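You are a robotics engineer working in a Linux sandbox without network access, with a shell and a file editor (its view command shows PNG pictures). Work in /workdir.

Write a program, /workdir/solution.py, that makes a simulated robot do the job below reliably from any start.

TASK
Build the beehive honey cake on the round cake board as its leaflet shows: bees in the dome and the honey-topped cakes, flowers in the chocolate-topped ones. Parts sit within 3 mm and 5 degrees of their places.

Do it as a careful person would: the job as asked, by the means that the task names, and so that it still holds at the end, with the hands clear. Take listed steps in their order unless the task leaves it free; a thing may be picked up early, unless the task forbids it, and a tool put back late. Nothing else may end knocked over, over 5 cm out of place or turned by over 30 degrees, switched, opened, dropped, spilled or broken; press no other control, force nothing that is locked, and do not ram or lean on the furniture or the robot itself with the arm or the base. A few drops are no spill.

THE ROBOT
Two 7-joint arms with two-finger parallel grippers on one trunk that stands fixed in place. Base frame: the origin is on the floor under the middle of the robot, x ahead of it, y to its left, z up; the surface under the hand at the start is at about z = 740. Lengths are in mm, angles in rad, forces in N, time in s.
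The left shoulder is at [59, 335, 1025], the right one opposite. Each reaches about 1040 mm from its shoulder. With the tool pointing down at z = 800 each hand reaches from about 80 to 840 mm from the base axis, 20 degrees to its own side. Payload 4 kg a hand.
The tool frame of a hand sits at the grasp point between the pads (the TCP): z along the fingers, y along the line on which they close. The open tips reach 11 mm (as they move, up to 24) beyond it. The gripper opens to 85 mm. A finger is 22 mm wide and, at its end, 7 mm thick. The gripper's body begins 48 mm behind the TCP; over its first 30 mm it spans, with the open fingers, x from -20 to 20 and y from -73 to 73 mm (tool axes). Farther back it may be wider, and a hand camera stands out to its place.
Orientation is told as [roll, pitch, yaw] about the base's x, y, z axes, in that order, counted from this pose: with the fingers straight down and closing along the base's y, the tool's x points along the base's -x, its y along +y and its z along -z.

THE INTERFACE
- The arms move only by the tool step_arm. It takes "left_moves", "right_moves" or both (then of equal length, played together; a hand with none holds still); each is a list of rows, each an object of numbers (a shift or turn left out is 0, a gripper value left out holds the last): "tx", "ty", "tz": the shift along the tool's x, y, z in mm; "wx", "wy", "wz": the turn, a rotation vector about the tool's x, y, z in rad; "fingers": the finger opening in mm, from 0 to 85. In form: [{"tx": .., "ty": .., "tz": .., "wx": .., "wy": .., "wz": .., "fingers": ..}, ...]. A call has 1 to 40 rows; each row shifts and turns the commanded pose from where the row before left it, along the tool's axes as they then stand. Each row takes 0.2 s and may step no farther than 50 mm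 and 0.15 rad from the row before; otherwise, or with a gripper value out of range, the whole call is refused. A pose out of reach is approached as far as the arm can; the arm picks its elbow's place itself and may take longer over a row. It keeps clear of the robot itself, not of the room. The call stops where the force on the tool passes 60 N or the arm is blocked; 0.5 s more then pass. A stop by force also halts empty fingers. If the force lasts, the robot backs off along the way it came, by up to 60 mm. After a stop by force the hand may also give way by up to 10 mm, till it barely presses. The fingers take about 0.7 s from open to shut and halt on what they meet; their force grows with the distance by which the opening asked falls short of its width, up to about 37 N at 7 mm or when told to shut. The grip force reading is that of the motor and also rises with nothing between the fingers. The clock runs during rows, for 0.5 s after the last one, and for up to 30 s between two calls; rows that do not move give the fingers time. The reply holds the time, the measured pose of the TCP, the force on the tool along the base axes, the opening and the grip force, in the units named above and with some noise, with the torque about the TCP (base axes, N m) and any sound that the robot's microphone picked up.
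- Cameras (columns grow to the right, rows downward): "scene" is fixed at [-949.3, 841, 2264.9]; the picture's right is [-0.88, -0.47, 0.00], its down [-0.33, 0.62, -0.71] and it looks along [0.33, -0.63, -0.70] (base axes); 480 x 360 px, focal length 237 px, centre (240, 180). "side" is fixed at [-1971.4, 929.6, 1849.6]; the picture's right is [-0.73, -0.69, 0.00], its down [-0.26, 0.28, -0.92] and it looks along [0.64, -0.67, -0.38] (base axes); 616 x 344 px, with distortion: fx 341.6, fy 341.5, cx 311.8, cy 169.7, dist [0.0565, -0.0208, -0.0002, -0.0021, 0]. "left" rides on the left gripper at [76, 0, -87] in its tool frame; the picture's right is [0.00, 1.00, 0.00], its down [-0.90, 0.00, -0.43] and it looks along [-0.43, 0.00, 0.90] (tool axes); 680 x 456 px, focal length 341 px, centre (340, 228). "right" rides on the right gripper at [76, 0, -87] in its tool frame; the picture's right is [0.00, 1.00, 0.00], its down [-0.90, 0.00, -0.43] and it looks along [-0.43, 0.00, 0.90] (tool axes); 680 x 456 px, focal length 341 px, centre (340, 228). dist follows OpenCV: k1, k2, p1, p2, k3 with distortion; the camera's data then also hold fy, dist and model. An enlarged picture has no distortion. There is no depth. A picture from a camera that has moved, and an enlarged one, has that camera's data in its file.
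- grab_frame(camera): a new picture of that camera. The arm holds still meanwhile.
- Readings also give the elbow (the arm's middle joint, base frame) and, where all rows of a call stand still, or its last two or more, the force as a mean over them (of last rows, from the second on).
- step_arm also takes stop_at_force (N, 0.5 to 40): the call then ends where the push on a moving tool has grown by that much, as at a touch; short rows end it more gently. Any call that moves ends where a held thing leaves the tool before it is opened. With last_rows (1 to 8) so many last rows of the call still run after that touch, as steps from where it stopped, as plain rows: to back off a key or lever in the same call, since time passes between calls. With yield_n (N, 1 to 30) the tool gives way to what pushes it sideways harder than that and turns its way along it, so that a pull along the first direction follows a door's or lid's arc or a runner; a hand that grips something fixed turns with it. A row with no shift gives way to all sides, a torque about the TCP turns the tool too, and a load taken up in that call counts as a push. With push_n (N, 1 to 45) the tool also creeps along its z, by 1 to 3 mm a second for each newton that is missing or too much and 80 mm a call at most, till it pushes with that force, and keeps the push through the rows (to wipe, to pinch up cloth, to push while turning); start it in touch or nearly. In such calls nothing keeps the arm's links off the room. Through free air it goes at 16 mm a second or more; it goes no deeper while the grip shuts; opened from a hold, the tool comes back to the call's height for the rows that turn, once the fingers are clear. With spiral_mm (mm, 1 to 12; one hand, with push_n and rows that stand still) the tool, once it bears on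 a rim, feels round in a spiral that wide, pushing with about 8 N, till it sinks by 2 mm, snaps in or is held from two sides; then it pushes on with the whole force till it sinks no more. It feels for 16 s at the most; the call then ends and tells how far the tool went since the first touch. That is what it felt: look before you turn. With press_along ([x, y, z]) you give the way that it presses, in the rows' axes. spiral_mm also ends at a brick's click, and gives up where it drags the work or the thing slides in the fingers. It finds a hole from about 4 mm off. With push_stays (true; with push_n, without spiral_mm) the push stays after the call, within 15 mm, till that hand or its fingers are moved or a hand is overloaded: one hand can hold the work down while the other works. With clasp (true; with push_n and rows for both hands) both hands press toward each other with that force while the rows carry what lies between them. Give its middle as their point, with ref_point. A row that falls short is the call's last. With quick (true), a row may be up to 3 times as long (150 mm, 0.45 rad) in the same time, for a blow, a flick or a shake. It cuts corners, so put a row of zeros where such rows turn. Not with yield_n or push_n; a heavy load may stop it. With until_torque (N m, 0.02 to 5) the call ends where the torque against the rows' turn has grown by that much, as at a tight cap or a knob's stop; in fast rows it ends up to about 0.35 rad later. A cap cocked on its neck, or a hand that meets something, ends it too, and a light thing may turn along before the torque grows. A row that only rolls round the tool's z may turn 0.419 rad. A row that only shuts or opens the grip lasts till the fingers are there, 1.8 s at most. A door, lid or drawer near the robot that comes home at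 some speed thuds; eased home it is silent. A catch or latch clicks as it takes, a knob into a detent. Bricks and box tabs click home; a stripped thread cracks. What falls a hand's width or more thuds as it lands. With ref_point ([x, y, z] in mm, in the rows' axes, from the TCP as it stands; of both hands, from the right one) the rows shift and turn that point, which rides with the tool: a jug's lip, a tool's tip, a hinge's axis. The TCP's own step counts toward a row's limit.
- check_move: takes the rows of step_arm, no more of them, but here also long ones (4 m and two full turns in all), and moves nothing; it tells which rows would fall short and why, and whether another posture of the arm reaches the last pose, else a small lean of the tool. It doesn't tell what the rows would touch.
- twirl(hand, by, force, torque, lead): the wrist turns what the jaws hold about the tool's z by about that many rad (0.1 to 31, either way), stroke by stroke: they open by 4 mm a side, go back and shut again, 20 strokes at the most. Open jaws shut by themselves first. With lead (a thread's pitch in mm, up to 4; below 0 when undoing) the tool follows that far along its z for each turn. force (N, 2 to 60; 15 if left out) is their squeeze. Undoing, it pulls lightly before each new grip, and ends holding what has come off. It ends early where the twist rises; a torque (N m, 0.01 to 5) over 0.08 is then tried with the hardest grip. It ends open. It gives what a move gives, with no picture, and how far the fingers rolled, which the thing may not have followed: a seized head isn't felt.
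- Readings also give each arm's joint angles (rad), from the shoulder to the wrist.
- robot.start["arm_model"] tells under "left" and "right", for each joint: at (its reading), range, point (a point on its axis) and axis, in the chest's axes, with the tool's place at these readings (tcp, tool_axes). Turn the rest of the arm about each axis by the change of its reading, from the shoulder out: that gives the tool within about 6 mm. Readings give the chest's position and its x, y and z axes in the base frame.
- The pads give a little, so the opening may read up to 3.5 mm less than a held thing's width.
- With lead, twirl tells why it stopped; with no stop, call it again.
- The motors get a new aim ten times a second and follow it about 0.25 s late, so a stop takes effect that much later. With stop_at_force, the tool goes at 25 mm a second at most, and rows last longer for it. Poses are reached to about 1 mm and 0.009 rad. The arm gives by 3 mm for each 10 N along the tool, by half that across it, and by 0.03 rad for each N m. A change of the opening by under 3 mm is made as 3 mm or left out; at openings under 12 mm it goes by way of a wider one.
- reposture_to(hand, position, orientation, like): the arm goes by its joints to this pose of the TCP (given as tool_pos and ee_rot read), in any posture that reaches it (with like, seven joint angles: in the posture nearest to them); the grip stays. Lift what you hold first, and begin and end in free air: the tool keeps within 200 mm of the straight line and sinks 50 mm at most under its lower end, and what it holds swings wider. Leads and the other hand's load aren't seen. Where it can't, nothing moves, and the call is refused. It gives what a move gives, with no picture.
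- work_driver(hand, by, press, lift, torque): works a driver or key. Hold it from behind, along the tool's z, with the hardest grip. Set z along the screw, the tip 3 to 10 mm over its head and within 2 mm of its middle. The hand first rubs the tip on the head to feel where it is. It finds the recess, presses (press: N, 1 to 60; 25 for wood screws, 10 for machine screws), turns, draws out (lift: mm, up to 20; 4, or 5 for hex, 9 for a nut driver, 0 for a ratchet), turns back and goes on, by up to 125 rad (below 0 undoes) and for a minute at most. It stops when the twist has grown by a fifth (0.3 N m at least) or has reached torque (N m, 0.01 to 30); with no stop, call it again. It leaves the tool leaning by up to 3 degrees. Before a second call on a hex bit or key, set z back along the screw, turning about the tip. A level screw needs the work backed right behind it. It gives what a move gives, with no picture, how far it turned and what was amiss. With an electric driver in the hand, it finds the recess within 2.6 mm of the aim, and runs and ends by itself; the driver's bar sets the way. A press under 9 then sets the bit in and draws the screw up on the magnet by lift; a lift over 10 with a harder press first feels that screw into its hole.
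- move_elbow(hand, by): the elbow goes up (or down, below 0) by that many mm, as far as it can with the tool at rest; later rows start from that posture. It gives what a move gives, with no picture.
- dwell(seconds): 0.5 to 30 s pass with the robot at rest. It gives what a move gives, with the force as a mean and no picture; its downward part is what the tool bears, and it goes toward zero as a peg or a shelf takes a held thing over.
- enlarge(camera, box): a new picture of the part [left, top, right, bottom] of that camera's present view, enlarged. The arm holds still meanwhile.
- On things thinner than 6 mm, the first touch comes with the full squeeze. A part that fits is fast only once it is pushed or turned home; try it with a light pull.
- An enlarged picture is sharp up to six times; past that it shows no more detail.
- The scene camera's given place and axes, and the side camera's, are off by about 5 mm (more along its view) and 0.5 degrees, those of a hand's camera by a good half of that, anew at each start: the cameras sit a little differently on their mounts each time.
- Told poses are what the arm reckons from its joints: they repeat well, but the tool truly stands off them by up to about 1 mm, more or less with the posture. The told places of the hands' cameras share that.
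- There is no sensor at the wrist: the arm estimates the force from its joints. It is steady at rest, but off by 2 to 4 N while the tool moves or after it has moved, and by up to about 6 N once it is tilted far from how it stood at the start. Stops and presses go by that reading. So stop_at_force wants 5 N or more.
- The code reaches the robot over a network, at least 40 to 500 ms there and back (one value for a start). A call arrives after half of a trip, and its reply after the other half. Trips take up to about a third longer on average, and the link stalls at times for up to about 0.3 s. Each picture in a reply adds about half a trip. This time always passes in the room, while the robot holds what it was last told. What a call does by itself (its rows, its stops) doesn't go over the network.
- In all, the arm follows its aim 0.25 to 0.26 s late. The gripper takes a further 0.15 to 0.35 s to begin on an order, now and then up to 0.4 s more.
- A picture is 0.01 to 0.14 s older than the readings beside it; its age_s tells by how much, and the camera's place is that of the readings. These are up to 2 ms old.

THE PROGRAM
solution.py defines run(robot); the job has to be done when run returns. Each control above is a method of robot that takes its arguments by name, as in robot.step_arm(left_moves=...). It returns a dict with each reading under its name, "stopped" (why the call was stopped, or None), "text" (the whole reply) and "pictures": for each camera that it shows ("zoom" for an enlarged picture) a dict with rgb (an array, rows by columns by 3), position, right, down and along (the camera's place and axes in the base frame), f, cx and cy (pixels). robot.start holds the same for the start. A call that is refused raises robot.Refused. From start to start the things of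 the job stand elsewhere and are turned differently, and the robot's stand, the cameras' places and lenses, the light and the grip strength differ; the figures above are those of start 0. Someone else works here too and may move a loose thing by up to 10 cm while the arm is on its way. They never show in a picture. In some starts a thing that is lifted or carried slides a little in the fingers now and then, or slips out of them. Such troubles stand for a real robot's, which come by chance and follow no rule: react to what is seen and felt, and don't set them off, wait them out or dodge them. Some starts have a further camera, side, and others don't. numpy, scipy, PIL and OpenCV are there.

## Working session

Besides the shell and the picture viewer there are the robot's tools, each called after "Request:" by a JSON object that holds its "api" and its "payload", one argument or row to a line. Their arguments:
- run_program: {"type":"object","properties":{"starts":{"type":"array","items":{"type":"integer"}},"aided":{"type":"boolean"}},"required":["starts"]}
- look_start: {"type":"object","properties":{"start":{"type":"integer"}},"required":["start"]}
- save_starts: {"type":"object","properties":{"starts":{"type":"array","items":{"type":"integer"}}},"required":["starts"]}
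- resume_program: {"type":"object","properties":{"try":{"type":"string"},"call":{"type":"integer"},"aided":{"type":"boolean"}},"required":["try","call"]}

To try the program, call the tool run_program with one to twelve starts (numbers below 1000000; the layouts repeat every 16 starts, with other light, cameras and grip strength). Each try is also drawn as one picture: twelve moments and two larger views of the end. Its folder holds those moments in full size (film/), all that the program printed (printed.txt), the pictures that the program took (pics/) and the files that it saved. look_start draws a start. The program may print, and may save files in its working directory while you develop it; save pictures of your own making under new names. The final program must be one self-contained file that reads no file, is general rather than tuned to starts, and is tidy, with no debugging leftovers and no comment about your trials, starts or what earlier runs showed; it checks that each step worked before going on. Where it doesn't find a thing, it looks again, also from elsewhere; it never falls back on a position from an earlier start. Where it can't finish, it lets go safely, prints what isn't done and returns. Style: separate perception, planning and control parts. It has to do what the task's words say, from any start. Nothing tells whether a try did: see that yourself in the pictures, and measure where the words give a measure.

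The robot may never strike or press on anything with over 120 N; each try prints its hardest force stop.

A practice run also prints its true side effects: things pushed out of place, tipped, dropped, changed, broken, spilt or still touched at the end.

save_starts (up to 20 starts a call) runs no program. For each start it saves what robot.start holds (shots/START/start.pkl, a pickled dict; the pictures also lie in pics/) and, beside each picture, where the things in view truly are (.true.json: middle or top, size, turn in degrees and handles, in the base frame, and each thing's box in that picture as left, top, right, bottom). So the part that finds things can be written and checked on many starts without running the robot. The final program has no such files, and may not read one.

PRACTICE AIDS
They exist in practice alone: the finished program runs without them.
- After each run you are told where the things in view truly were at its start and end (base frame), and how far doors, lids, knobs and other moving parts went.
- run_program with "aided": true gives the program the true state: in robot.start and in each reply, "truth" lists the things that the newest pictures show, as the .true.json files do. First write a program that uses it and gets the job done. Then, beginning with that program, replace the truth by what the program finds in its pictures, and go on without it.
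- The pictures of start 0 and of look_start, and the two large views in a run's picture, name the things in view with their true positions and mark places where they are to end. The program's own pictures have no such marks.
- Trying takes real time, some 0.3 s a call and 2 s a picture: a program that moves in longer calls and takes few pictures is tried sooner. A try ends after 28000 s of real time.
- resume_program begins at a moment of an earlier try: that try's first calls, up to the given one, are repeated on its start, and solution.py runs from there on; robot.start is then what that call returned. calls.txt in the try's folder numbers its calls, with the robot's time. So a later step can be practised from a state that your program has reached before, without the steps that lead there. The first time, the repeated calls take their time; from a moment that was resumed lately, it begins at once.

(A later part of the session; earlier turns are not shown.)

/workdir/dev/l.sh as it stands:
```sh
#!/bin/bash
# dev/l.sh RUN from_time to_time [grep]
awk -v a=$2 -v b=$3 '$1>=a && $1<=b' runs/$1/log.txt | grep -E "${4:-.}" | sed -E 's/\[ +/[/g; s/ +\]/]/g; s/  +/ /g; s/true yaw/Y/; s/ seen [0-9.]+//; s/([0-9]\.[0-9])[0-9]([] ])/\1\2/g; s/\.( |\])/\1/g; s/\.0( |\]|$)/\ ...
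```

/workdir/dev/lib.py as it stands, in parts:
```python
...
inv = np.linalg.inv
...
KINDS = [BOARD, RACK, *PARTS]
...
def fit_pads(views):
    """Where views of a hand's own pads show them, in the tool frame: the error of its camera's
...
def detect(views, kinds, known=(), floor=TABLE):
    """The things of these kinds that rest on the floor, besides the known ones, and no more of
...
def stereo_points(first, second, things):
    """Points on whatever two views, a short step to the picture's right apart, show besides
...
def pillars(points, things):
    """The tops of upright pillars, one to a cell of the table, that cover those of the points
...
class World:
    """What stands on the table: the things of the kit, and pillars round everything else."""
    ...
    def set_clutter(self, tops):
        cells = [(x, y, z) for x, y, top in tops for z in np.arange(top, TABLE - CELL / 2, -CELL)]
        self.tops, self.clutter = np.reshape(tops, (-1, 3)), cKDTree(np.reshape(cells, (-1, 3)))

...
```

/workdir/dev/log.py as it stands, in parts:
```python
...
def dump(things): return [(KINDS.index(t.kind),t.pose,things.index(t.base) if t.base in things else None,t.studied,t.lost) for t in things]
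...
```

```bash
cd /workdir && export OMP_NUM_THREADS=1; cat > dev/t11.py <<'E'
from dev.ev import *
import resource
R=Run('032_start104');pairs=[(R[i],R[i+1]) for i in range(10,42,2)]
for h,ids in(('right',(2,3,4,5)),('left',(6,7,8,9))):
    f=fit_pads([R[i] for i in ids]);R.cam[h].mount=inv(f.pose)@R.cam[h].mount
views=[v for v,_ in pairs if v.tool[2,3]<1100];W=World();W.things=detect(views,KINDS,[]);print(len(W.things),resource.getrusage(0).ru_maxrss/1e3,flush=True)
cl=[stereo_points(*p,W.things) for p in pairs];W.set_clutter(pillars(np.vstack(cl),W.things));print(len(W.tops),len(W.clutter.data),resource.getrusage(0).ru_maxrss/1e3,flush=True)
pickle.dump(dict(things=[(KINDS.index(t.kind),t.pose,None,False,False) for t in W.things],cells=W.clutter.data,parts=[None]*20),open('runs/032_start104/ck77.pkl','wb'))
E
timeout 300 python3 -m dev.t11; V=1 timeout 100 python3 -u -m dev.mock 032_start104 1 0 0 | head -5; free -m; dev/l.sh 032_start101 985 3000 | cut -c1-110; tail -28 runs/032_start101/calls.txt | tr '\n' ';'
```

```text
22 428.316
1101 9976 591.02
 102 doorway layer [487. 579. 740.] 0s left 0.1 w42 goal
 137 widest plain layer [746. 424. 740.] 0s left 0.5 w35 goal
 163 wide layer [718. 560. 740.] 0s left 0.5 w26 goal
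 188 medium layer [447. 359. 740.] 0s left 0.6 w17 goal
 212 narrow layer [788.   8. 740.] 0s left 0.9 w74 goal
               total        used        free      shared  buff/cache   available
Mem:            3984         416        3418          13         393        3567
Swap:              0           0           0
 987 c577 lowered off [-0 0.1 0.2] F [0.1 -0.9 1.8] gap 29.7 grip 0.1
 989 c578 gap asked 21.8 is 22.4 force 1.4
 994 c581 p196 held q 0.9 d [-1.4 0.7 0.1] turn [1.5 2.9 -0] ERR [0.5 -0.4 0.2] Y -17 tilt 3 foot 824
 994 c581 p196 chocolate [563.2 109.5 760] yaw 91 tilt 0 q 0.9 d [-0.3 -0.2 0] ERR [0.3 0.6 0] Y -29 tilt 0 fo
 996 c583 p197 held q 0.9 d [-0.1 0 0.1] turn [0.1 -0 -0.2] ERR [1 0.4 0] Y -17 tilt 1 foot 796
 996 c583 p197 chocolate [563.2 109.6 760] yaw 91.1 tilt 0 q 0.9 d [-0 0.1 0] ERR [0.3 0.7 0] Y -29 tilt 0 foo
 998 c584 lowered off [0.1 -0 0.3] F [1.4 1.3 1.8] gap 22.4 grip 1.3
1000 c585 gap asked 30.2 is 30 force 0.1
1002 c587 p198 sugar flo [563.1 109.8 802] yaw -16.9 tilt 0.3 q 0.9 d [-0.1 0.1 0] ERR [-0.1 0.6 0.3] Y -17 ti
1002 c587 CHECK sugar flower 0.2/0.3 True
1002 c587 FILL 19 sugar flower True
1004 c589 p199 board [640.5 156.6 766] yaw -88.6 tilt 0 q 0.5 d [-1.3 -0.4 0] ERR [-0.5 -0.4 0] Y -89 tilt 0 f
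1004 c590 p200 doorway l [640.2 156.7 760] yaw -89.9 tilt 0 q 1 d [0.5 0.2 0] ERR [-0.8 -0.3 0] Y -89 tilt 0 f
1004 c590 p200 widest pl [640.3 156.6 776] yaw -13.6 tilt 0 q 1 d [-0.6 -0.3 0] ERR [0.3 -0.4 0] Y -92 tilt 0 
1004 c590 p200 wide laye [640.8 156.8 792] yaw -13.6 tilt 0 q 1 d [0.5 0.2 0] ERR [-0.1 -0.2 0] Y -106 tilt 0 
1004 c590 p200 medium la [640.2 156.3 808] yaw -43.6 tilt 0 q 1 d [-0.2 -0.2 0] ERR [0.3 0.3 0] Y -113 tilt 0 
1004 c590 p200 narrow la [641.2 156.4 824] yaw 61.4 tilt 0 q 1 d [0 -0.1 0] ERR [0.2 0.4 0] Y -99 tilt 0 foot 
1004 c590 p200 solid lay [640.6 156.6 840] yaw 61.4 tilt 0 q 1 d [-0.1 -0.1 0] ERR [-0.4 0.7 0] Y 69 tilt 0 fo
1004 c590 p200 dome [640.6 156.8 856] yaw 91.4 tilt 0 q 1 d [0.5 0.4 0] ERR [-0.4 -0.2 -0.1] Y -28 tilt 0 foot
1004 c591 p201 sugar bee [640.8 156.7 884] yaw -87.7 tilt 1.2 q 0.9 d [0.3 0.2 0] ERR [-0 -0.2 0.4] Y -88 tilt
1015 c595 p202 board [641 156.5 766] yaw -88.7 tilt 0 q 0.6 d [0.5 -0.1 0] ERR [0 -0.5 0] Y -89 tilt 0 foot 74
1015 c596 p203 honey-top [719.5 204 760] yaw 90.9 tilt 0 q 1 d [1.3 0.6 0] ERR [0.5 0 0] Y -89 tilt 0 foot 760
1015 c596 p203 sugar bee [719.5 203.6 798] yaw -88.1 tilt 0.7 q 0.9 d [-0.5 -0.7 0] ERR [78.7 46.6 -85.6] Y -8
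1020 c598 p204 board [641.3 157.1 766] yaw -88.4 tilt 0 q 0.6 d [0.4 0.6 0] ERR [0.4 0.2 0] Y -89 tilt 0 foot 
1020 c599 p205 honey-top [643.1 66.7 760] yaw -28.9 tilt 0 q 1 d [0.3 0.3 0] ERR [0.1 0.8 0] Y 31 tilt 0 foot 
1020 c599 p205 sugar bee [643.1 66.3 798] yaw -88 tilt 0.6 q 0.9 d [-0.2 -0.5 0] ERR [2.2 -90.7 -85.6] Y -88 t
1024 c601 p206 board [640.9 157.2 766] yaw -88.9 tilt 0 q 0.7 d [-0.4 0.1 0] ERR [-0.1 0.3 0] Y -89 tilt 0 foo
1024 c602 p207 honey-top [561.5 201.6 760] yaw -28.6 tilt 0 q 1 d [0.3 -0.3 0] ERR [-0.5 0.7 0] Y 91 tilt 0 fo
1024 c602 p207 sugar bee [561.5 201.5 798] yaw -89 tilt 1.5 q 0.9 d [-0.2 0.1 0] ERR [-79.6 44.7 -85.6] Y -88 
1026 c604 p208 board [641.3 157.1 766] yaw -88.6 tilt 0 q 0.6 d [0.4 -0.1 0] ERR [0.3 0.2 0] Y -89 tilt 0 foot
1026 c605 p209 chocolate [720.9 113.3 760] yaw 91.3 tilt 0 q 0.9 d [1.1 -0.3 0] ERR [0.9 0.4 0] Y 91 tilt 0 fo
1026 c605 p209 sugar flo [721.1 113.3 802] yaw -160.6 tilt 0 q 0.9 d [-0.3 -0.2 0] ERR [156.5 4.1 0.3] Y -17 t
1030 c607 p210 board [641.5 157.1 766] yaw -88.7 tilt 0 q 0.7 d [0.2 -0 0] ERR [0.5 0.2 0] Y -89 tilt 0 foot 7
1030 c608 p211 chocolate [639.3 247.2 760] yaw -28.9 tilt 0 q 1 d [0.6 -1.3 0] ERR [0.3 0.2 0] Y 91 tilt 0 foo
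1030 c608 p211 sugar flo [639.2 247.6 802] yaw 130.4 tilt 0.2 q 0.8 d [0.3 1.3 0] ERR [74.8 139.2 0.3] Y -17 t
1033 c610 p212 board [641.1 157.3 766] yaw -88.9 tilt 0 q 0.8 d [-0.4 0.2 0] ERR [0.2 0.4 0] Y -89 tilt 0 foot
1033 c611 p213 chocolate [563.4 110.1 760] yaw 90.9 tilt 0 q 0.9 d [0.9 -0.1 0] ERR [0.5 1.1 0] Y -29 tilt 0 f
1033 c611 p213 sugar flo [563.9 110 802] yaw -17 tilt 0.2 q 0.9 d [0.6 -0.2 0] ERR [0.6 0.8 0.3] Y -17 tilt 0 
1033 c611 INSPECT 0.3/1.3 0.2/0 0.4/0 0.4/0 0.7/0 0.1/0 0.2/0 0.8/0.4 0.9/0.4 0.5/0.3 0.4/0.1 1.0/0.1 0.3/0.2 
1040 c613 END cpu 79
586 1001.5 s step_arm;587 1001.6 s enlarge;588 1003.9 s step_arm;589 1004.0 s grab_frame;590 1004.2 s enlarge;591 1004.4 s enlarge;592 1009.9 s step_arm;593 1011.4 s reposture_to;594 1015.2 s step_arm;595 1015.2 s grab_frame;596 1015.5 s enlarge;597 1019.9 s step_arm;598 1019.9 s grab_frame;599 1020.2 s enlarge;600 1023.5 s step_arm;601 1023.6 s grab_frame;602 1023.8 s enlarge;603 1026.4 s step_arm;604 1026.5 s grab_frame;605 1026.7 s enlarge;606 1029.6 s step_arm;607 1029.7 s grab_frame;608 1029.9 s enlarge;609 1033.2 s step_arm;610 1033.2 s grab_frame;611 1033.4 s enlarge;612 1037.9 s step_arm;613 1040.3 s reposture_to;Traceback (most recent call last):
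  File "/workdir/dev/lib.py", line 2209, in run
    job.build()
    ~~~~~~~~~^^
  File "/workdir/dev/lib.py", line 2187, in build
    if not self.is_filled(place) and not self.fill(place):
                                         ~~~~~~~~~^^^^^^^
  File "/workdir/dev/lib.py", line 2145, in fill
    if bring():
       ~~~~~^^
  File "/workdir/dev/lib.py", line 2136, in bring
    and self.bring(place.part, goals, lambda: self.is_filled(place, AIMED_AT))
        ~~~~~~~~~~^^^^^^^^^^^^^^^^^^^^^^^^^^^^^^^^^^^^^^^^^^^^^^^^^^^^^^^^^^^^
  File "/workdir/dev/lib.py", line 2085, in bring
    step = plan_step(self.world, hands.arms, part, sites, grip, made, failed)
  File "/workdir/dev/mock.py", line 87, in plan
    if V or not st or st.cost>12: print('%4.0f'%R.t,part.kind.name,part.position.round(),'%.0fs'%(time.time()-t0),st and '%s %.1f w%.0f %s'%(st.arm.side,st.cost,st.grasp.width,'goal' if st.site in goals else 'hold' if st.site.base else 'table'))
                                  ~~~~~^^^^^^^^^^^^^^^^^^^^^^^^^^^^^^^^^^^^^^^^^^^^^^^^^^^^^^^^^^^^^^^^^^^^^^^^^^^^^^^^^^^^^^^^^^^^^^^^^^^^^^^^^^^^^^^^^^^^^^^^^^^^^^^^^^^^^^^^^^^^^^^^^^^^^^^^^^^^^^^^^^^^^^^^^^^^^^^^^^^^^^^^^^^^^^^^^^^^^^^^^^^^^^
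BrokenPipeError: [Errno 32] Broken pipe

During handling of the above exception, another exception occurred:

Traceback (most recent call last):
  File "/workdir/dev/mock.py", line 90, in <module>
    lib.run(R)
    ~~~~~~~^^^
  File "/workdir/dev/lib.py", line 2211, in run
    job.finish()
    ~~~~~~~~~~^^
  File "/workdir/dev/lib.py", line 2203, in finish
    print("Not in place:", ", ".join(f"{count} x {name}" for name, count in undone.items()))
    ~~~~~^^^^^^^^^^^^^^^^^^^^^^^^^^^^^^^^^^^^^^^^^^^^^^^^^^^^^^^^^^^^^^^^^^^^^^^^^^^^^^^^^^^
BrokenPipeError: [Errno 32] Broken pipe
```

View /workdir/runs/032_start101/film.png

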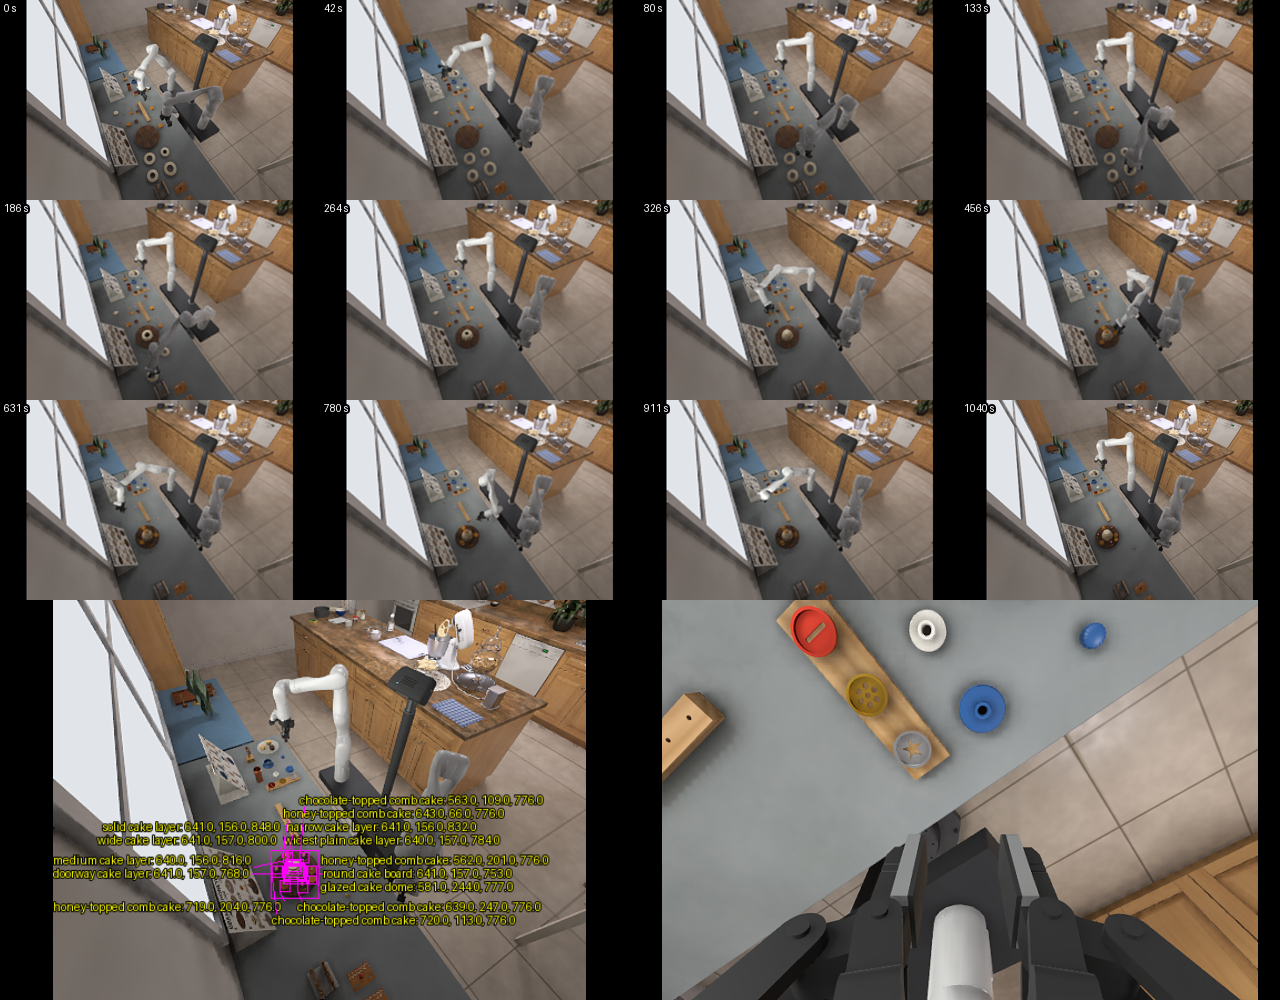

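```bash
cd /workdir; wc -l src/*.py; cat src/00_geometry.py src/10_kit.py src/15_hand.py
```

```text
   113 src/00_geometry.py
   330 src/10_kit.py
    62 src/15_hand.py
   256 src/20_vision.py
   182 src/25_detect.py
   175 src/27_track.py
    68 src/30_arm_model.py
   150 src/32_world.py
   270 src/34_steps.py
   148 src/40_control.py
   162 src/44_hands.py
   295 src/50_job.py
  2211 total
"""Builds the beehive honey cake on its board, in the order of the leaflet.

The hand cameras find the parts by fitting their shapes to edges in the pictures. Each part is
then taken, measured in the fingers, set down and checked; a topper that can't be stood up in one
move is set down on the way and taken anew. What has moved or fallen is searched for again.

The file has six parts: geometry, the kit, perception, planning, control and the job.
Lengths are in mm, angles in rad, forces in N; poses are 4 x 4 matrices in the base frame.
"""
import copy
import itertools
from collections import Counter, namedtuple
from contextlib import suppress
from dataclasses import dataclass, replace

import cv2
import numpy as np
from scipy.spatial import ConvexHull, cKDTree
from scipy.spatial.transform import Rotation

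# ======================================================================================
# Geometry
# ======================================================================================

X, Y, Z = np.eye(3)
TAU = 2 * np.pi
DEGREE = TAU / 360
norm = np.linalg.norm
inv = np.linalg.inv


def unit(vectors):
    vectors = np.asarray(vectors, float)
    return vectors / np.maximum(norm(vectors, axis=-1, keepdims=True), 1e-12)


def spin(vector):
    """Rotation matrix of a rotation vector."""
    return cv2.Rodrigues(np.asarray(vector, float))[0]


def spin_vector(rotation):
    return Rotation.from_matrix(rotation[:3, :3]).as_rotvec()


def frame(position=(0, 0, 0), rotation=np.eye(3)):
    pose = np.eye(4)
    pose[:3, :3], pose[:3, 3] = rotation, position
    return pose


def level(position, yaw=0.0):
    return frame(position, spin(yaw * Z))


def shifted(pose, shift):
    return frame(pose[:3, 3] + shift, pose[:3, :3])


def apply(pose, points):
    return np.asarray(points, float) @ pose[:3, :3].T + pose[:3, 3]


def wrap(angle, period=TAU):
    return (angle + period / 2) % period - period / 2


def heading(angles):
    """Level unit vectors at these angles from the x axis."""
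    angles = np.asarray(angles, float)
    return np.stack([np.cos(angles), np.sin(angles), np.zeros_like(angles)], -1)


def around(count):
    return np.arange(count) * TAU / count


def swing(source, target):
    """Rotation vector of the shortest turn from one direction to another."""
    axis = np.cross(source, target)
    return unit(axis) * np.arctan2(norm(axis), source @ target)


def tilt_of(pose):
    return np.arccos(np.clip(pose[2, 2], -1, 1))


def yaw_of(pose):
    """The part of a pose's rotation that is a turn about z."""
    return np.arctan2(pose[1, 0] - pose[0, 1], pose[0, 0] + pose[1, 1])


def flat_distance(a, b):
    return norm(np.asarray(a)[..., :2] - np.asarray(b)[..., :2], axis=-1)


def corners(xs, ys, zs):
    return np.array(list(itertools.product(xs, ys, zs)), float)


def glide(start, end, stride, turns=0, via=None):
    """Poses from start to end in steps no longer than the stride, optionally by way of a point.
    The z axis swings the short way; the twist about it gets that many extra turns."""
    lean = swing(start[:3, 2], end[:3, 2])
    twist = yaw_of((spin(lean) @ start[:3, :3]).T @ end[:3, :3]) + turns * TAU
    points = np.array([start[:3, 3], start[:3, 3] if via is None else via, end[:3, 3]])
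    run = np.r_[0, np.cumsum(norm(np.diff(points, axis=0), axis=1) + 1e-6)]
    count = int(max(run[-1] / stride, np.hypot(norm(lean), twist) / 0.14)) + 1
    return [frame([np.interp(share * run[-1], run, values) for values in points.T],
                  spin(share * lean) @ start[:3, :3] @ spin(share * twist * Z))
            for share in np.arange(1, count + 1) / count]


# ======================================================================================
# The kit: shapes of the parts, the board, the rack and the hand
# ======================================================================================

TABLE = 740.0
BOARD_HEIGHT, POCKET_CIRCLE, POCKET_DEPTH = 26, 91, 6
RACK_HEIGHT, RACK_HOLES = 24, np.outer(np.arange(-3, 4), 45 * X)

# Tones of a picture in which outlines are sought; ANY stands for a step of any colour.
BRIGHT, ORANGE, PURPLE, WARM, ANY = range(5)

Outline = namedtuple("Outline", "points tangents falling tones")


class Piece:
    """A convex, one-coloured piece of a shape. Its tone is above (sign 1) or below
    (sign -1) that of what surrounds it. A flat piece faces up. Pieces that blend show no
    outline against one another."""

    def __init__(self, vertices, tone=None, sign=1, samples=40, blends=False):
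        self.vertices, self.tone, self.sign, self.samples = vertices, tone, sign, samples
        self.centre, self.blends = vertices.mean(0), blends
        self.flat = np.ptp(vertices[:, 2]) < 1e-6
        if not self.flat:
            self.faces = np.unique(ConvexHull(vertices).equations.round(4), axis=0)

    def outline(self, eye):
        along = unit(self.centre - eye)
        across = unit(np.cross(along, np.eye(3)[np.argmin(abs(along))]))
        rays = self.vertices - eye
        image = rays @ np.c_[across, np.cross(along, across)] / (rays @ along)[:, None]
        hull = cv2.convexHull(np.float32(1000 * image), returnPoints=False).ravel()
        loop = np.r_[hull, hull[0]]
        run = np.r_[0, np.cumsum(norm(np.diff(image[loop], axis=0), axis=1))]
        at = np.interp((np.arange(self.samples) + 0.5) / self.samples * run[-1],
                       run, np.arange(len(loop)))
        first, second = (self.vertices[loop[at.astype(int) + i]] for i in (0, 1))
        points = first + (at % 1)[:, None] * (second - first)
        return Outline(points, unit(second - first), self.sign * unit(points - self.centre),
                       np.full(self.samples, self.tone))

    def hides(self, points, eye):
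        """Which of the points have this piece between them and the eye."""
        start = points @ self.faces[:, :3].T + self.faces[:, 3] + 0.15
        slope = self.faces[:, :3] @ eye + self.faces[:, 3] + 0.15 - start
        crossing = -start / np.where(slope == 0, 1e-9, slope)
        enter = np.where(slope < 0, crossing, 0).max(1)
        leave = np.where(slope >= 0, crossing, 1).min(1)
        return np.maximum(enter, 0) < np.minimum(leave, 1)


class Shape:
    WAYS = unit(np.vstack([Z, -Z, *(heading(around(24)) + rise * Z
                                    for rise in (-1.7, -0.6, 0, 0.6, 1.7))]))

    def __init__(self, *pieces):
        self.pieces = pieces
        self.cloud = cloud = np.vstack([piece.vertices for piece in pieces])
        self.reach = norm(cloud, axis=1).max()
        self.extents = (self.WAYS @ cloud.T).max(1)
        self.hull = Piece(cloud[np.unique(np.argmax(self.WAYS @ cloud.T, axis=1))])
        self.squash = np.eye(4)

    def pinched(self, tool, share):
        """The shape as a hand at that pose in its frame narrows it, to that share of its width."""
        shape = copy.copy(self)
        shape.squash = tool @ np.diag([1, share, 1, 1]) @ inv(tool)
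        return shape

    def distance(self, pose, points):
        """How far points lie outside the shape's hull."""
        return (apply(inv(pose), points) @ self.WAYS.T - self.extents).max(-1)

    def outline(self, pose, eye):
        """The outlines seen from the eye, in the base frame."""
        pose = pose @ self.squash
        eye = apply(inv(pose), eye)
        drawn = [piece for piece in self.pieces if piece.tone is not None]
        points, tangents, falling, tones = map(
            np.concatenate, zip(*(piece.outline(eye) for piece in drawn)))
        counts = [piece.samples for piece in drawn]
        owners = np.repeat([-1 if piece.flat else self.pieces.index(piece) for piece in drawn],
                           counts)
        seen = np.repeat([not piece.flat or unit(eye - piece.centre)[2] > 0.3
                          for piece in drawn], counts)
        beyond = points + np.repeat([[piece.blends] for piece in drawn], counts, 0) * (points - eye)
        for index, piece in enumerate(self.pieces):
            others = seen & (owners >= 0) & (owners != index)
            if not piece.flat and others.any():
                seen[others] = ~piece.hides((beyond if piece.blends else points)[others], eye)
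        turn = pose[:3, :3].T
        return Outline(apply(pose, points[seen]), tangents[seen] @ turn, falling[seen] @ turn,
                       tones[seen])


def lathe(*profile, sides=72):
    """Vertices of a solid of revolution from its (radius, z) profile."""
    return np.vstack([radius * heading(around(sides)) + z * Z for radius, z in profile])


def hexagon(*profile):
    """Vertices of a six-sided solid with flats facing x, from its (apothem, z) profile."""
    return np.vstack([apothem / np.cos(TAU / 12) * heading(around(6) + TAU / 12) + z * Z
                      for apothem, z in profile])


def ellipsoid(radius, half_length, start=-1.0, end=1.0):
    """Vertices of the slice of an ellipsoid round z between two shares of its half length."""
    low, high = np.arcsin([start, end])
    latitudes = np.linspace(low, high, 2 + int((high - low) / 0.35))
    return lathe(*zip(radius * np.cos(latitudes), half_length * np.sin(latitudes)), sides=18)


def rests(height, yaws=(0.0,), lie=np.eye(3)):
    """Poses in which a thing rests on a surface, with its origin at that height."""
    return [frame(height * Z, spin(yaw * Z) @ lie) for yaw in yaws]


@dataclass(eq=False)
class Kind:
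    """A sort of thing. Cakes have their origin under their middle, toppers in their head,
    the board and the rack in the middle of their top."""
    name: str
    shape: Shape
    radius: float
    height: float            # of the top over the origin
    cue: Piece               # its rough outline from above, as it rests on a surface
    rests: list
    count: int = 1
    folds: int = 0           # its symmetry about z; 0 if it is round
    bore: float = 0.0        # radius of a ring's hole
    tip: float = 0.0         # depth of a topper's point under the origin
    seat: float = 0.0        # height of a topper's origin over the mouth of its hole
    waist: float = 0.0       # height at which a cake is gripped
    bite: float = 5.5        # how far the pads reach below the point that they grip
    squeezes: tuple = (4.4, 6, 7.5)   # how far under its width the fingers close, tried in turn

    @property
    def middle(self):
        return (0 if self.tip else self.height / 2) * Z

    @property
    def grip(self):
        """The least force that holds it safely."""
        return 0.7 if self.tip else 1.1

    @property
    def held_inside(self):
        """Whether it is a ring too wide for the fingers to span."""
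        return self.radius > 40

    @property
    def shows_yaw(self):
        """Whether its outline tells how it is turned."""
        return bool(self.folds and not self.bore)

    @property
    def yaws(self):
        """The turns about z that leave it looking the same."""
        return around(self.folds or 24)


def deviation(kind, pose, wanted):
    """How far (mm) and by what angle a part's pose is off another, given its symmetry."""
    local = inv(wanted) @ pose
    twist = wrap(yaw_of(local), TAU / kind.folds) if kind.folds else 0.0
    return norm(apply(local, kind.middle) - kind.middle), np.hypot(tilt_of(local), twist)


def within(limits, kind, pose, wanted):
    return np.less(deviation(kind, pose, wanted), limits).all()


def layer(name, radius, bore=0.0, folds=0):
    pieces = [Piece(lathe((radius - 1.05, 14.35), (radius - 2.4, 16)), BRIGHT, samples=60),
              Piece(lathe((radius - 1, 0), (radius, 2), (radius, 12.5), sides=24))]
    if bore:
        pieces.append(Piece(lathe((bore - 0.12, 15.8)), BRIGHT, -1, 60))
    return Kind(name, Shape(*pieces), radius, 16, Piece(lathe((radius - 1, 15)), BRIGHT, 1, 120),
                rests(0), folds=folds, bore=bore, waist=8, squeezes=(5.7, 7.2, 8.5))


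def dome():
    arc = np.linspace(0, 1.32, 9)
    skin = lathe((19.3, 0), (20, 2), *zip(20 * np.cos(arc), 8 + 14.15 * np.sin(arc)), sides=48)
    shape = Shape(Piece(skin, ANY, samples=60), Piece(lathe((4.15, 21.7)), BRIGHT, -1, 16),
                  Piece(lathe((2.73, 20.1)), BRIGHT, -1, 16))
    return Kind("dome", shape, 20, 22, Piece(lathe((20.5, 10)), ORANGE, 1, 60), rests(0),
                waist=5.5, bite=3.5, squeezes=(4, 5.5, 7))


def comb(name, tone):
    shape = Shape(Piece(hexagon((21.66, 29), (21.66, 30.65), (20.35, 32)), tone, samples=72),
                  Piece(hexagon((21.6, 0), (21.6, 28)), ANY, samples=48, blends=True),
                  Piece(hexagon((3.95, 31.8)), BRIGHT, -1, 18))
    return Kind(name, shape, 22, 32, Piece(lathe((23, 30)), tone, 1, 60),
                rests(0, around(36)[:6]), count=3, folds=6, waist=19, bite=10)


def stick(top, tip):
    return Piece(lathe((2, top), (2, 1.5 - tip), (0.8, -tip), sides=16), ANY, samples=44)


def bee():
    lengthwise = spin(TAU / 4 * Y).T
    borders = np.array([-11.45, -9.3, -7.6, -2.93, -0.4, 2.26, 4.7, 8.83, 11.45]) / 11.45
    pieces = [Piece(ellipsoid(6.92, 11.45, start, end) @ lengthwise,
                    *((BRIGHT, -1) if i % 2 else (ORANGE, 1)), samples=14)
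              for i, (start, end) in enumerate(zip(borders, borders[1:]))]
    wing = apply(frame((-1.75, 3.65, 8.1), spin(-0.254 * Z) @ spin(0.27 * Y) @ spin(0.574 * X)),
                 ellipsoid(1, 1) * (6.12, 3.33, 0.7))
    pieces += [Piece(wing * (1, side, 1), ANY, samples=36) for side in (1, -1)]
    lying = [pose for side in (1, -1) for pose in rests(7, around(16), spin(side * TAU / 4 * X))]
    return Kind("sugar bee", Shape(*pieces, stick(-6, 23.8)), 11.5, 10.5,
                Piece(lathe((8.5, 8)), ORANGE), lying + rests(24, around(12)),
                count=4, folds=1, tip=24, seat=6, squeezes=np.arange(0.1, 3.3, 0.3))


def flower():
    petal = apply(frame(6.82 * X, spin(-0.2 * Y)), ellipsoid(1, 1) * (5.12, 4.54, 2.44))
    pieces = [Piece(petal @ spin(yaw * Z), ANY, samples=26, blends=True) for yaw in around(5)]
    pieces += [Piece(ellipsoid(3.52, 2.35) + 1.93 * Z, ORANGE, samples=20),
               Piece(lathe((7.7, -1.5), (7.7, -8.66), (5, -10.5), sides=24), ANY, samples=36)]
    lying = [pose for roll in (0, TAU / 10)
             for pose in rests(10, around(16), spin(72 * DEGREE * Y) @ spin(roll * Z))]
    return Kind("sugar flower", Shape(*pieces, stick(-10, 27.7)), 11.2, 4,
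                Piece(lathe((10, 27.5)), PURPLE), rests(27.7, around(20)[:4]) + lying,
                count=3, folds=5, tip=27.7, seat=10, bite=6.5, squeezes=np.arange(0.35, 3.3, 0.3))


def board():
    rim = lathe((125.1, -BOARD_HEIGHT), (126.1, -24), (126.1, -1), (125.1, 0), sides=120)
    shape = Shape(Piece(rim, WARM, samples=90), Piece(lathe((60.2, -0.6)), BRIGHT, -1, 72),
                  *(Piece(hexagon((23.3, -1.2)) + POCKET_CIRCLE * way, BRIGHT, -1, 36)
                    for way in heading(around(6))))
    return Kind("board", shape, 126, 0, Piece(lathe((128, 20)), WARM, 1, 160),
                rests(BOARD_HEIGHT, np.arange(-120, -60, 3) * DEGREE), folds=6)


def rack():
    sides = (-155, 155), (-19, 19)
    shape = Shape(Piece(corners(*sides, (0,)), ORANGE, samples=90),
                  Piece(corners(*sides, (-RACK_HEIGHT, 0))),
                  *(Piece(lathe((2.4, 0), sides=16) + hole, BRIGHT, -1, 12) for hole in RACK_HOLES))
    return Kind("rack", shape, 155, 0, Piece(corners(*sides, (RACK_HEIGHT,)), ORANGE, 1, 160),
                rests(RACK_HEIGHT, np.arange(-4, 5) * DEGREE), folds=2)


DOORWAY = layer("doorway layer", 58, 30, folds=1)
LAYERS = [DOORWAY, layer("widest plain layer", 55, 27), layer("wide layer", 50, 23),
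          layer("medium layer", 44, 19), layer("narrow layer", 37, 14), layer("solid layer", 29)]
HONEY, CHOCOLATE = comb("honey-topped cake", ORANGE), comb("chocolate-topped cake", PURPLE)
DOME, BEE, FLOWER, BOARD, RACK = dome(), bee(), flower(), board(), rack()
PARTS = [*LAYERS, HONEY, CHOCOLATE, DOME, BEE, FLOWER]
KINDS = [BOARD, RACK, *PARTS]


@dataclass(eq=False)
class Thing:
    kind: Kind
    pose: np.ndarray
    base: "Thing" = None     # what it was put on or into; None on the table
    studied: bool = False    # whether its doorway was seen since it last moved
    lost: bool = False       # whether it has to be searched for

    @property
    def position(self):
        return self.pose[:3, 3]

    @property
    def hull(self):
        return apply(self.pose, self.kind.shape.hull.vertices)

    @property
    def footprint(self):
        """Points close together all round each of its pieces, as seen from above."""
        clouds = [apply(self.pose, piece.vertices) for piece in self.kind.shape.pieces]
        loops = [cloud[cv2.convexHull(np.float32(cloud[:, :2]), returnPoints=False).ravel()]
                 for cloud in clouds]
        return np.vstack([np.vstack(np.linspace(loop, np.roll(loop, 1, 0), 24)) for loop in loops])

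    @property
    def top(self):
        return apply(self.pose, self.kind.height * Z)

    @property
    def floor(self):
        """The height of what it rests on."""
        return TABLE if self.base is None else self.base.top[2]

    @property
    def in_hole(self):
        """Whether it is a topper that sits in the hole of a cake."""
        return bool(self.kind.tip and self.base and tilt_of(self.pose) < 0.2
                    and norm(self.position - self.base.top - self.kind.seat * Z) < 4)

    def hides(self, points, eye):
        back = inv(self.pose)
        return self.kind.shape.hull.hides(apply(back, points), apply(back, eye))

    def disown(self, points):
        """Those of the measured points that are too far off to lie on it."""
        return points[self.kind.shape.distance(self.pose, points) > 14]


@dataclass(eq=False)
class Place:
    """Where the leaflet wants a part, in the board's frame, and the part chosen for it."""
    kind: Kind
    point: np.ndarray
    below: "Place" = None
    part: Thing = None


def leaflet():
    """All places in the leaflet's order: the hive from the bottom up, the honey-topped cakes,
    the chocolate-topped ones, the bees and the flowers. All parts are turned like the board."""
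    def atop(place, kind):
        return Place(kind, place.point + (place.kind.height + kind.seat) * Z, place)

    hive = [Place(DOORWAY, -POCKET_DEPTH * Z)]
    for kind in (*LAYERS[1:], DOME):
        hive.append(atop(hive[-1], kind))
    honeys, chocolates = ([Place(kind, POCKET_CIRCLE * heading(angle * DEGREE) - POCKET_DEPTH * Z)
                           for angle in angles]
                          for kind, angles in ((HONEY, (120, 0, 240)), (CHOCOLATE, (60, 180, 300))))
    return [*hive, *honeys, *chocolates, *(atop(cake, BEE) for cake in (hive[-1], *honeys)),
            *(atop(cake, FLOWER) for cake in chocolates)]


FULL_GAP = 85.0
POINTING_DOWN = np.diag([-1.0, 1.0, -1.0])


def fingertip(gap):
    """How far the fingertips reach beyond the TCP at an opening."""
    return np.interp(gap, (0, 15, 30, 45, 60, 72, 85), (24.3, 24.2, 23.4, 21.7, 18.9, 15.7, 11))


def pad_shape(gap):
    """Both pads in the tool frame, as they look, with their rounded ends."""
    end = fingertip(gap) + 0.7
    profile = [(6 + 5 * np.cos(angle), end - 5 + 5 * np.sin(angle))
               for angle in np.linspace(0, TAU / 4, 6)] + [(11, end - 37)]
    pad = np.vstack([corners((-x, x), gap / 2 + np.array([0.15, 6.75]), (z,)) for x, z in profile])
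    return Shape(*(Piece(pad * (1, side, 1), ANY, samples=80) for side in (1, -1)))


def finger_hulls(gap):
    """Convex point sets, in the tool frame, that cover the gripper in its own camera's view."""
    tip, half = fingertip(gap), gap / 2
    finger = [corners((-11, 11), (half, half + 7), (tip - 38, tip + 1)),
              corners((-10, 10), (half + 6, half + 15), (tip - 38, tip - 5)),
              np.vstack([corners((-20, 20), (half - 2, half + 18), (tip - 54, tip - 36)),
                         corners((-20, 20), (4, 22), (-82, -70))]),
              np.vstack([corners((-15, 15), (half + 10, half + 33), (tip - 60, tip - 42)),
                         corners((-15, 15), (45, 75), (-85, -80))])]
    palm = corners((-20, 20), (-42, 42), (-75, -50))
    return [palm] + [points * (1, side, 1) for points in finger for side in (1, -1)]


def both_sides(balls):
    return np.vstack([balls, np.array(balls) * (1, -1, 1, 1)])


def pad_balls(gap):
    """Balls (x, y, z, radius) in the tool frame that cover the ends of the fingers."""
    tip, half = fingertip(gap), gap / 2
    return both_sides([(x, half + 3.5, tip - 3.5, 3.5) for x in (-7.5, -2.5, 2.5, 7.5)]
                      + [(x, half + 6.5, tip - up, 7) for x in (-4, 4) for up in (12, 22, 32)])


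def body_balls(gap):
    """Balls that cover the rest of the hand, its camera and the wrist."""
    tip, half = fingertip(gap), gap / 2
    links = [(x, half + out, tip - up, 14) for x in (-6, 6) for out, up in ((8, 50), (19, 56))]
    palm = [(0, 34 + half / 2, -56, 19), (0, 55, -80, 20), (0, 20, -70, 24), (57, 24, -152, 30)]
    return np.vstack([both_sides(links + palm),
                      [(83, 0, -98, 24), (52, 0, -108, 24), (-38, 0, -99, 23), (0, 0, -100, 36),
                       (0, 0, -135, 42), (0, 0, -180, 48), (0, 0, -240, 52), (0, 0, -310, 60)]])


def hand_balls(gap):
    return np.vstack([pad_balls(gap), body_balls(gap)])


def pad_bottom(tools, gaps):
    """The height of the pads' lowest corner at these tool poses."""
    x, y, z, height = np.moveaxis(tools[..., 2, :], -1, 0)
    return height + fingertip(gaps) * z - 11 * abs(x) - (gaps / 2 + 11) * abs(y)
```

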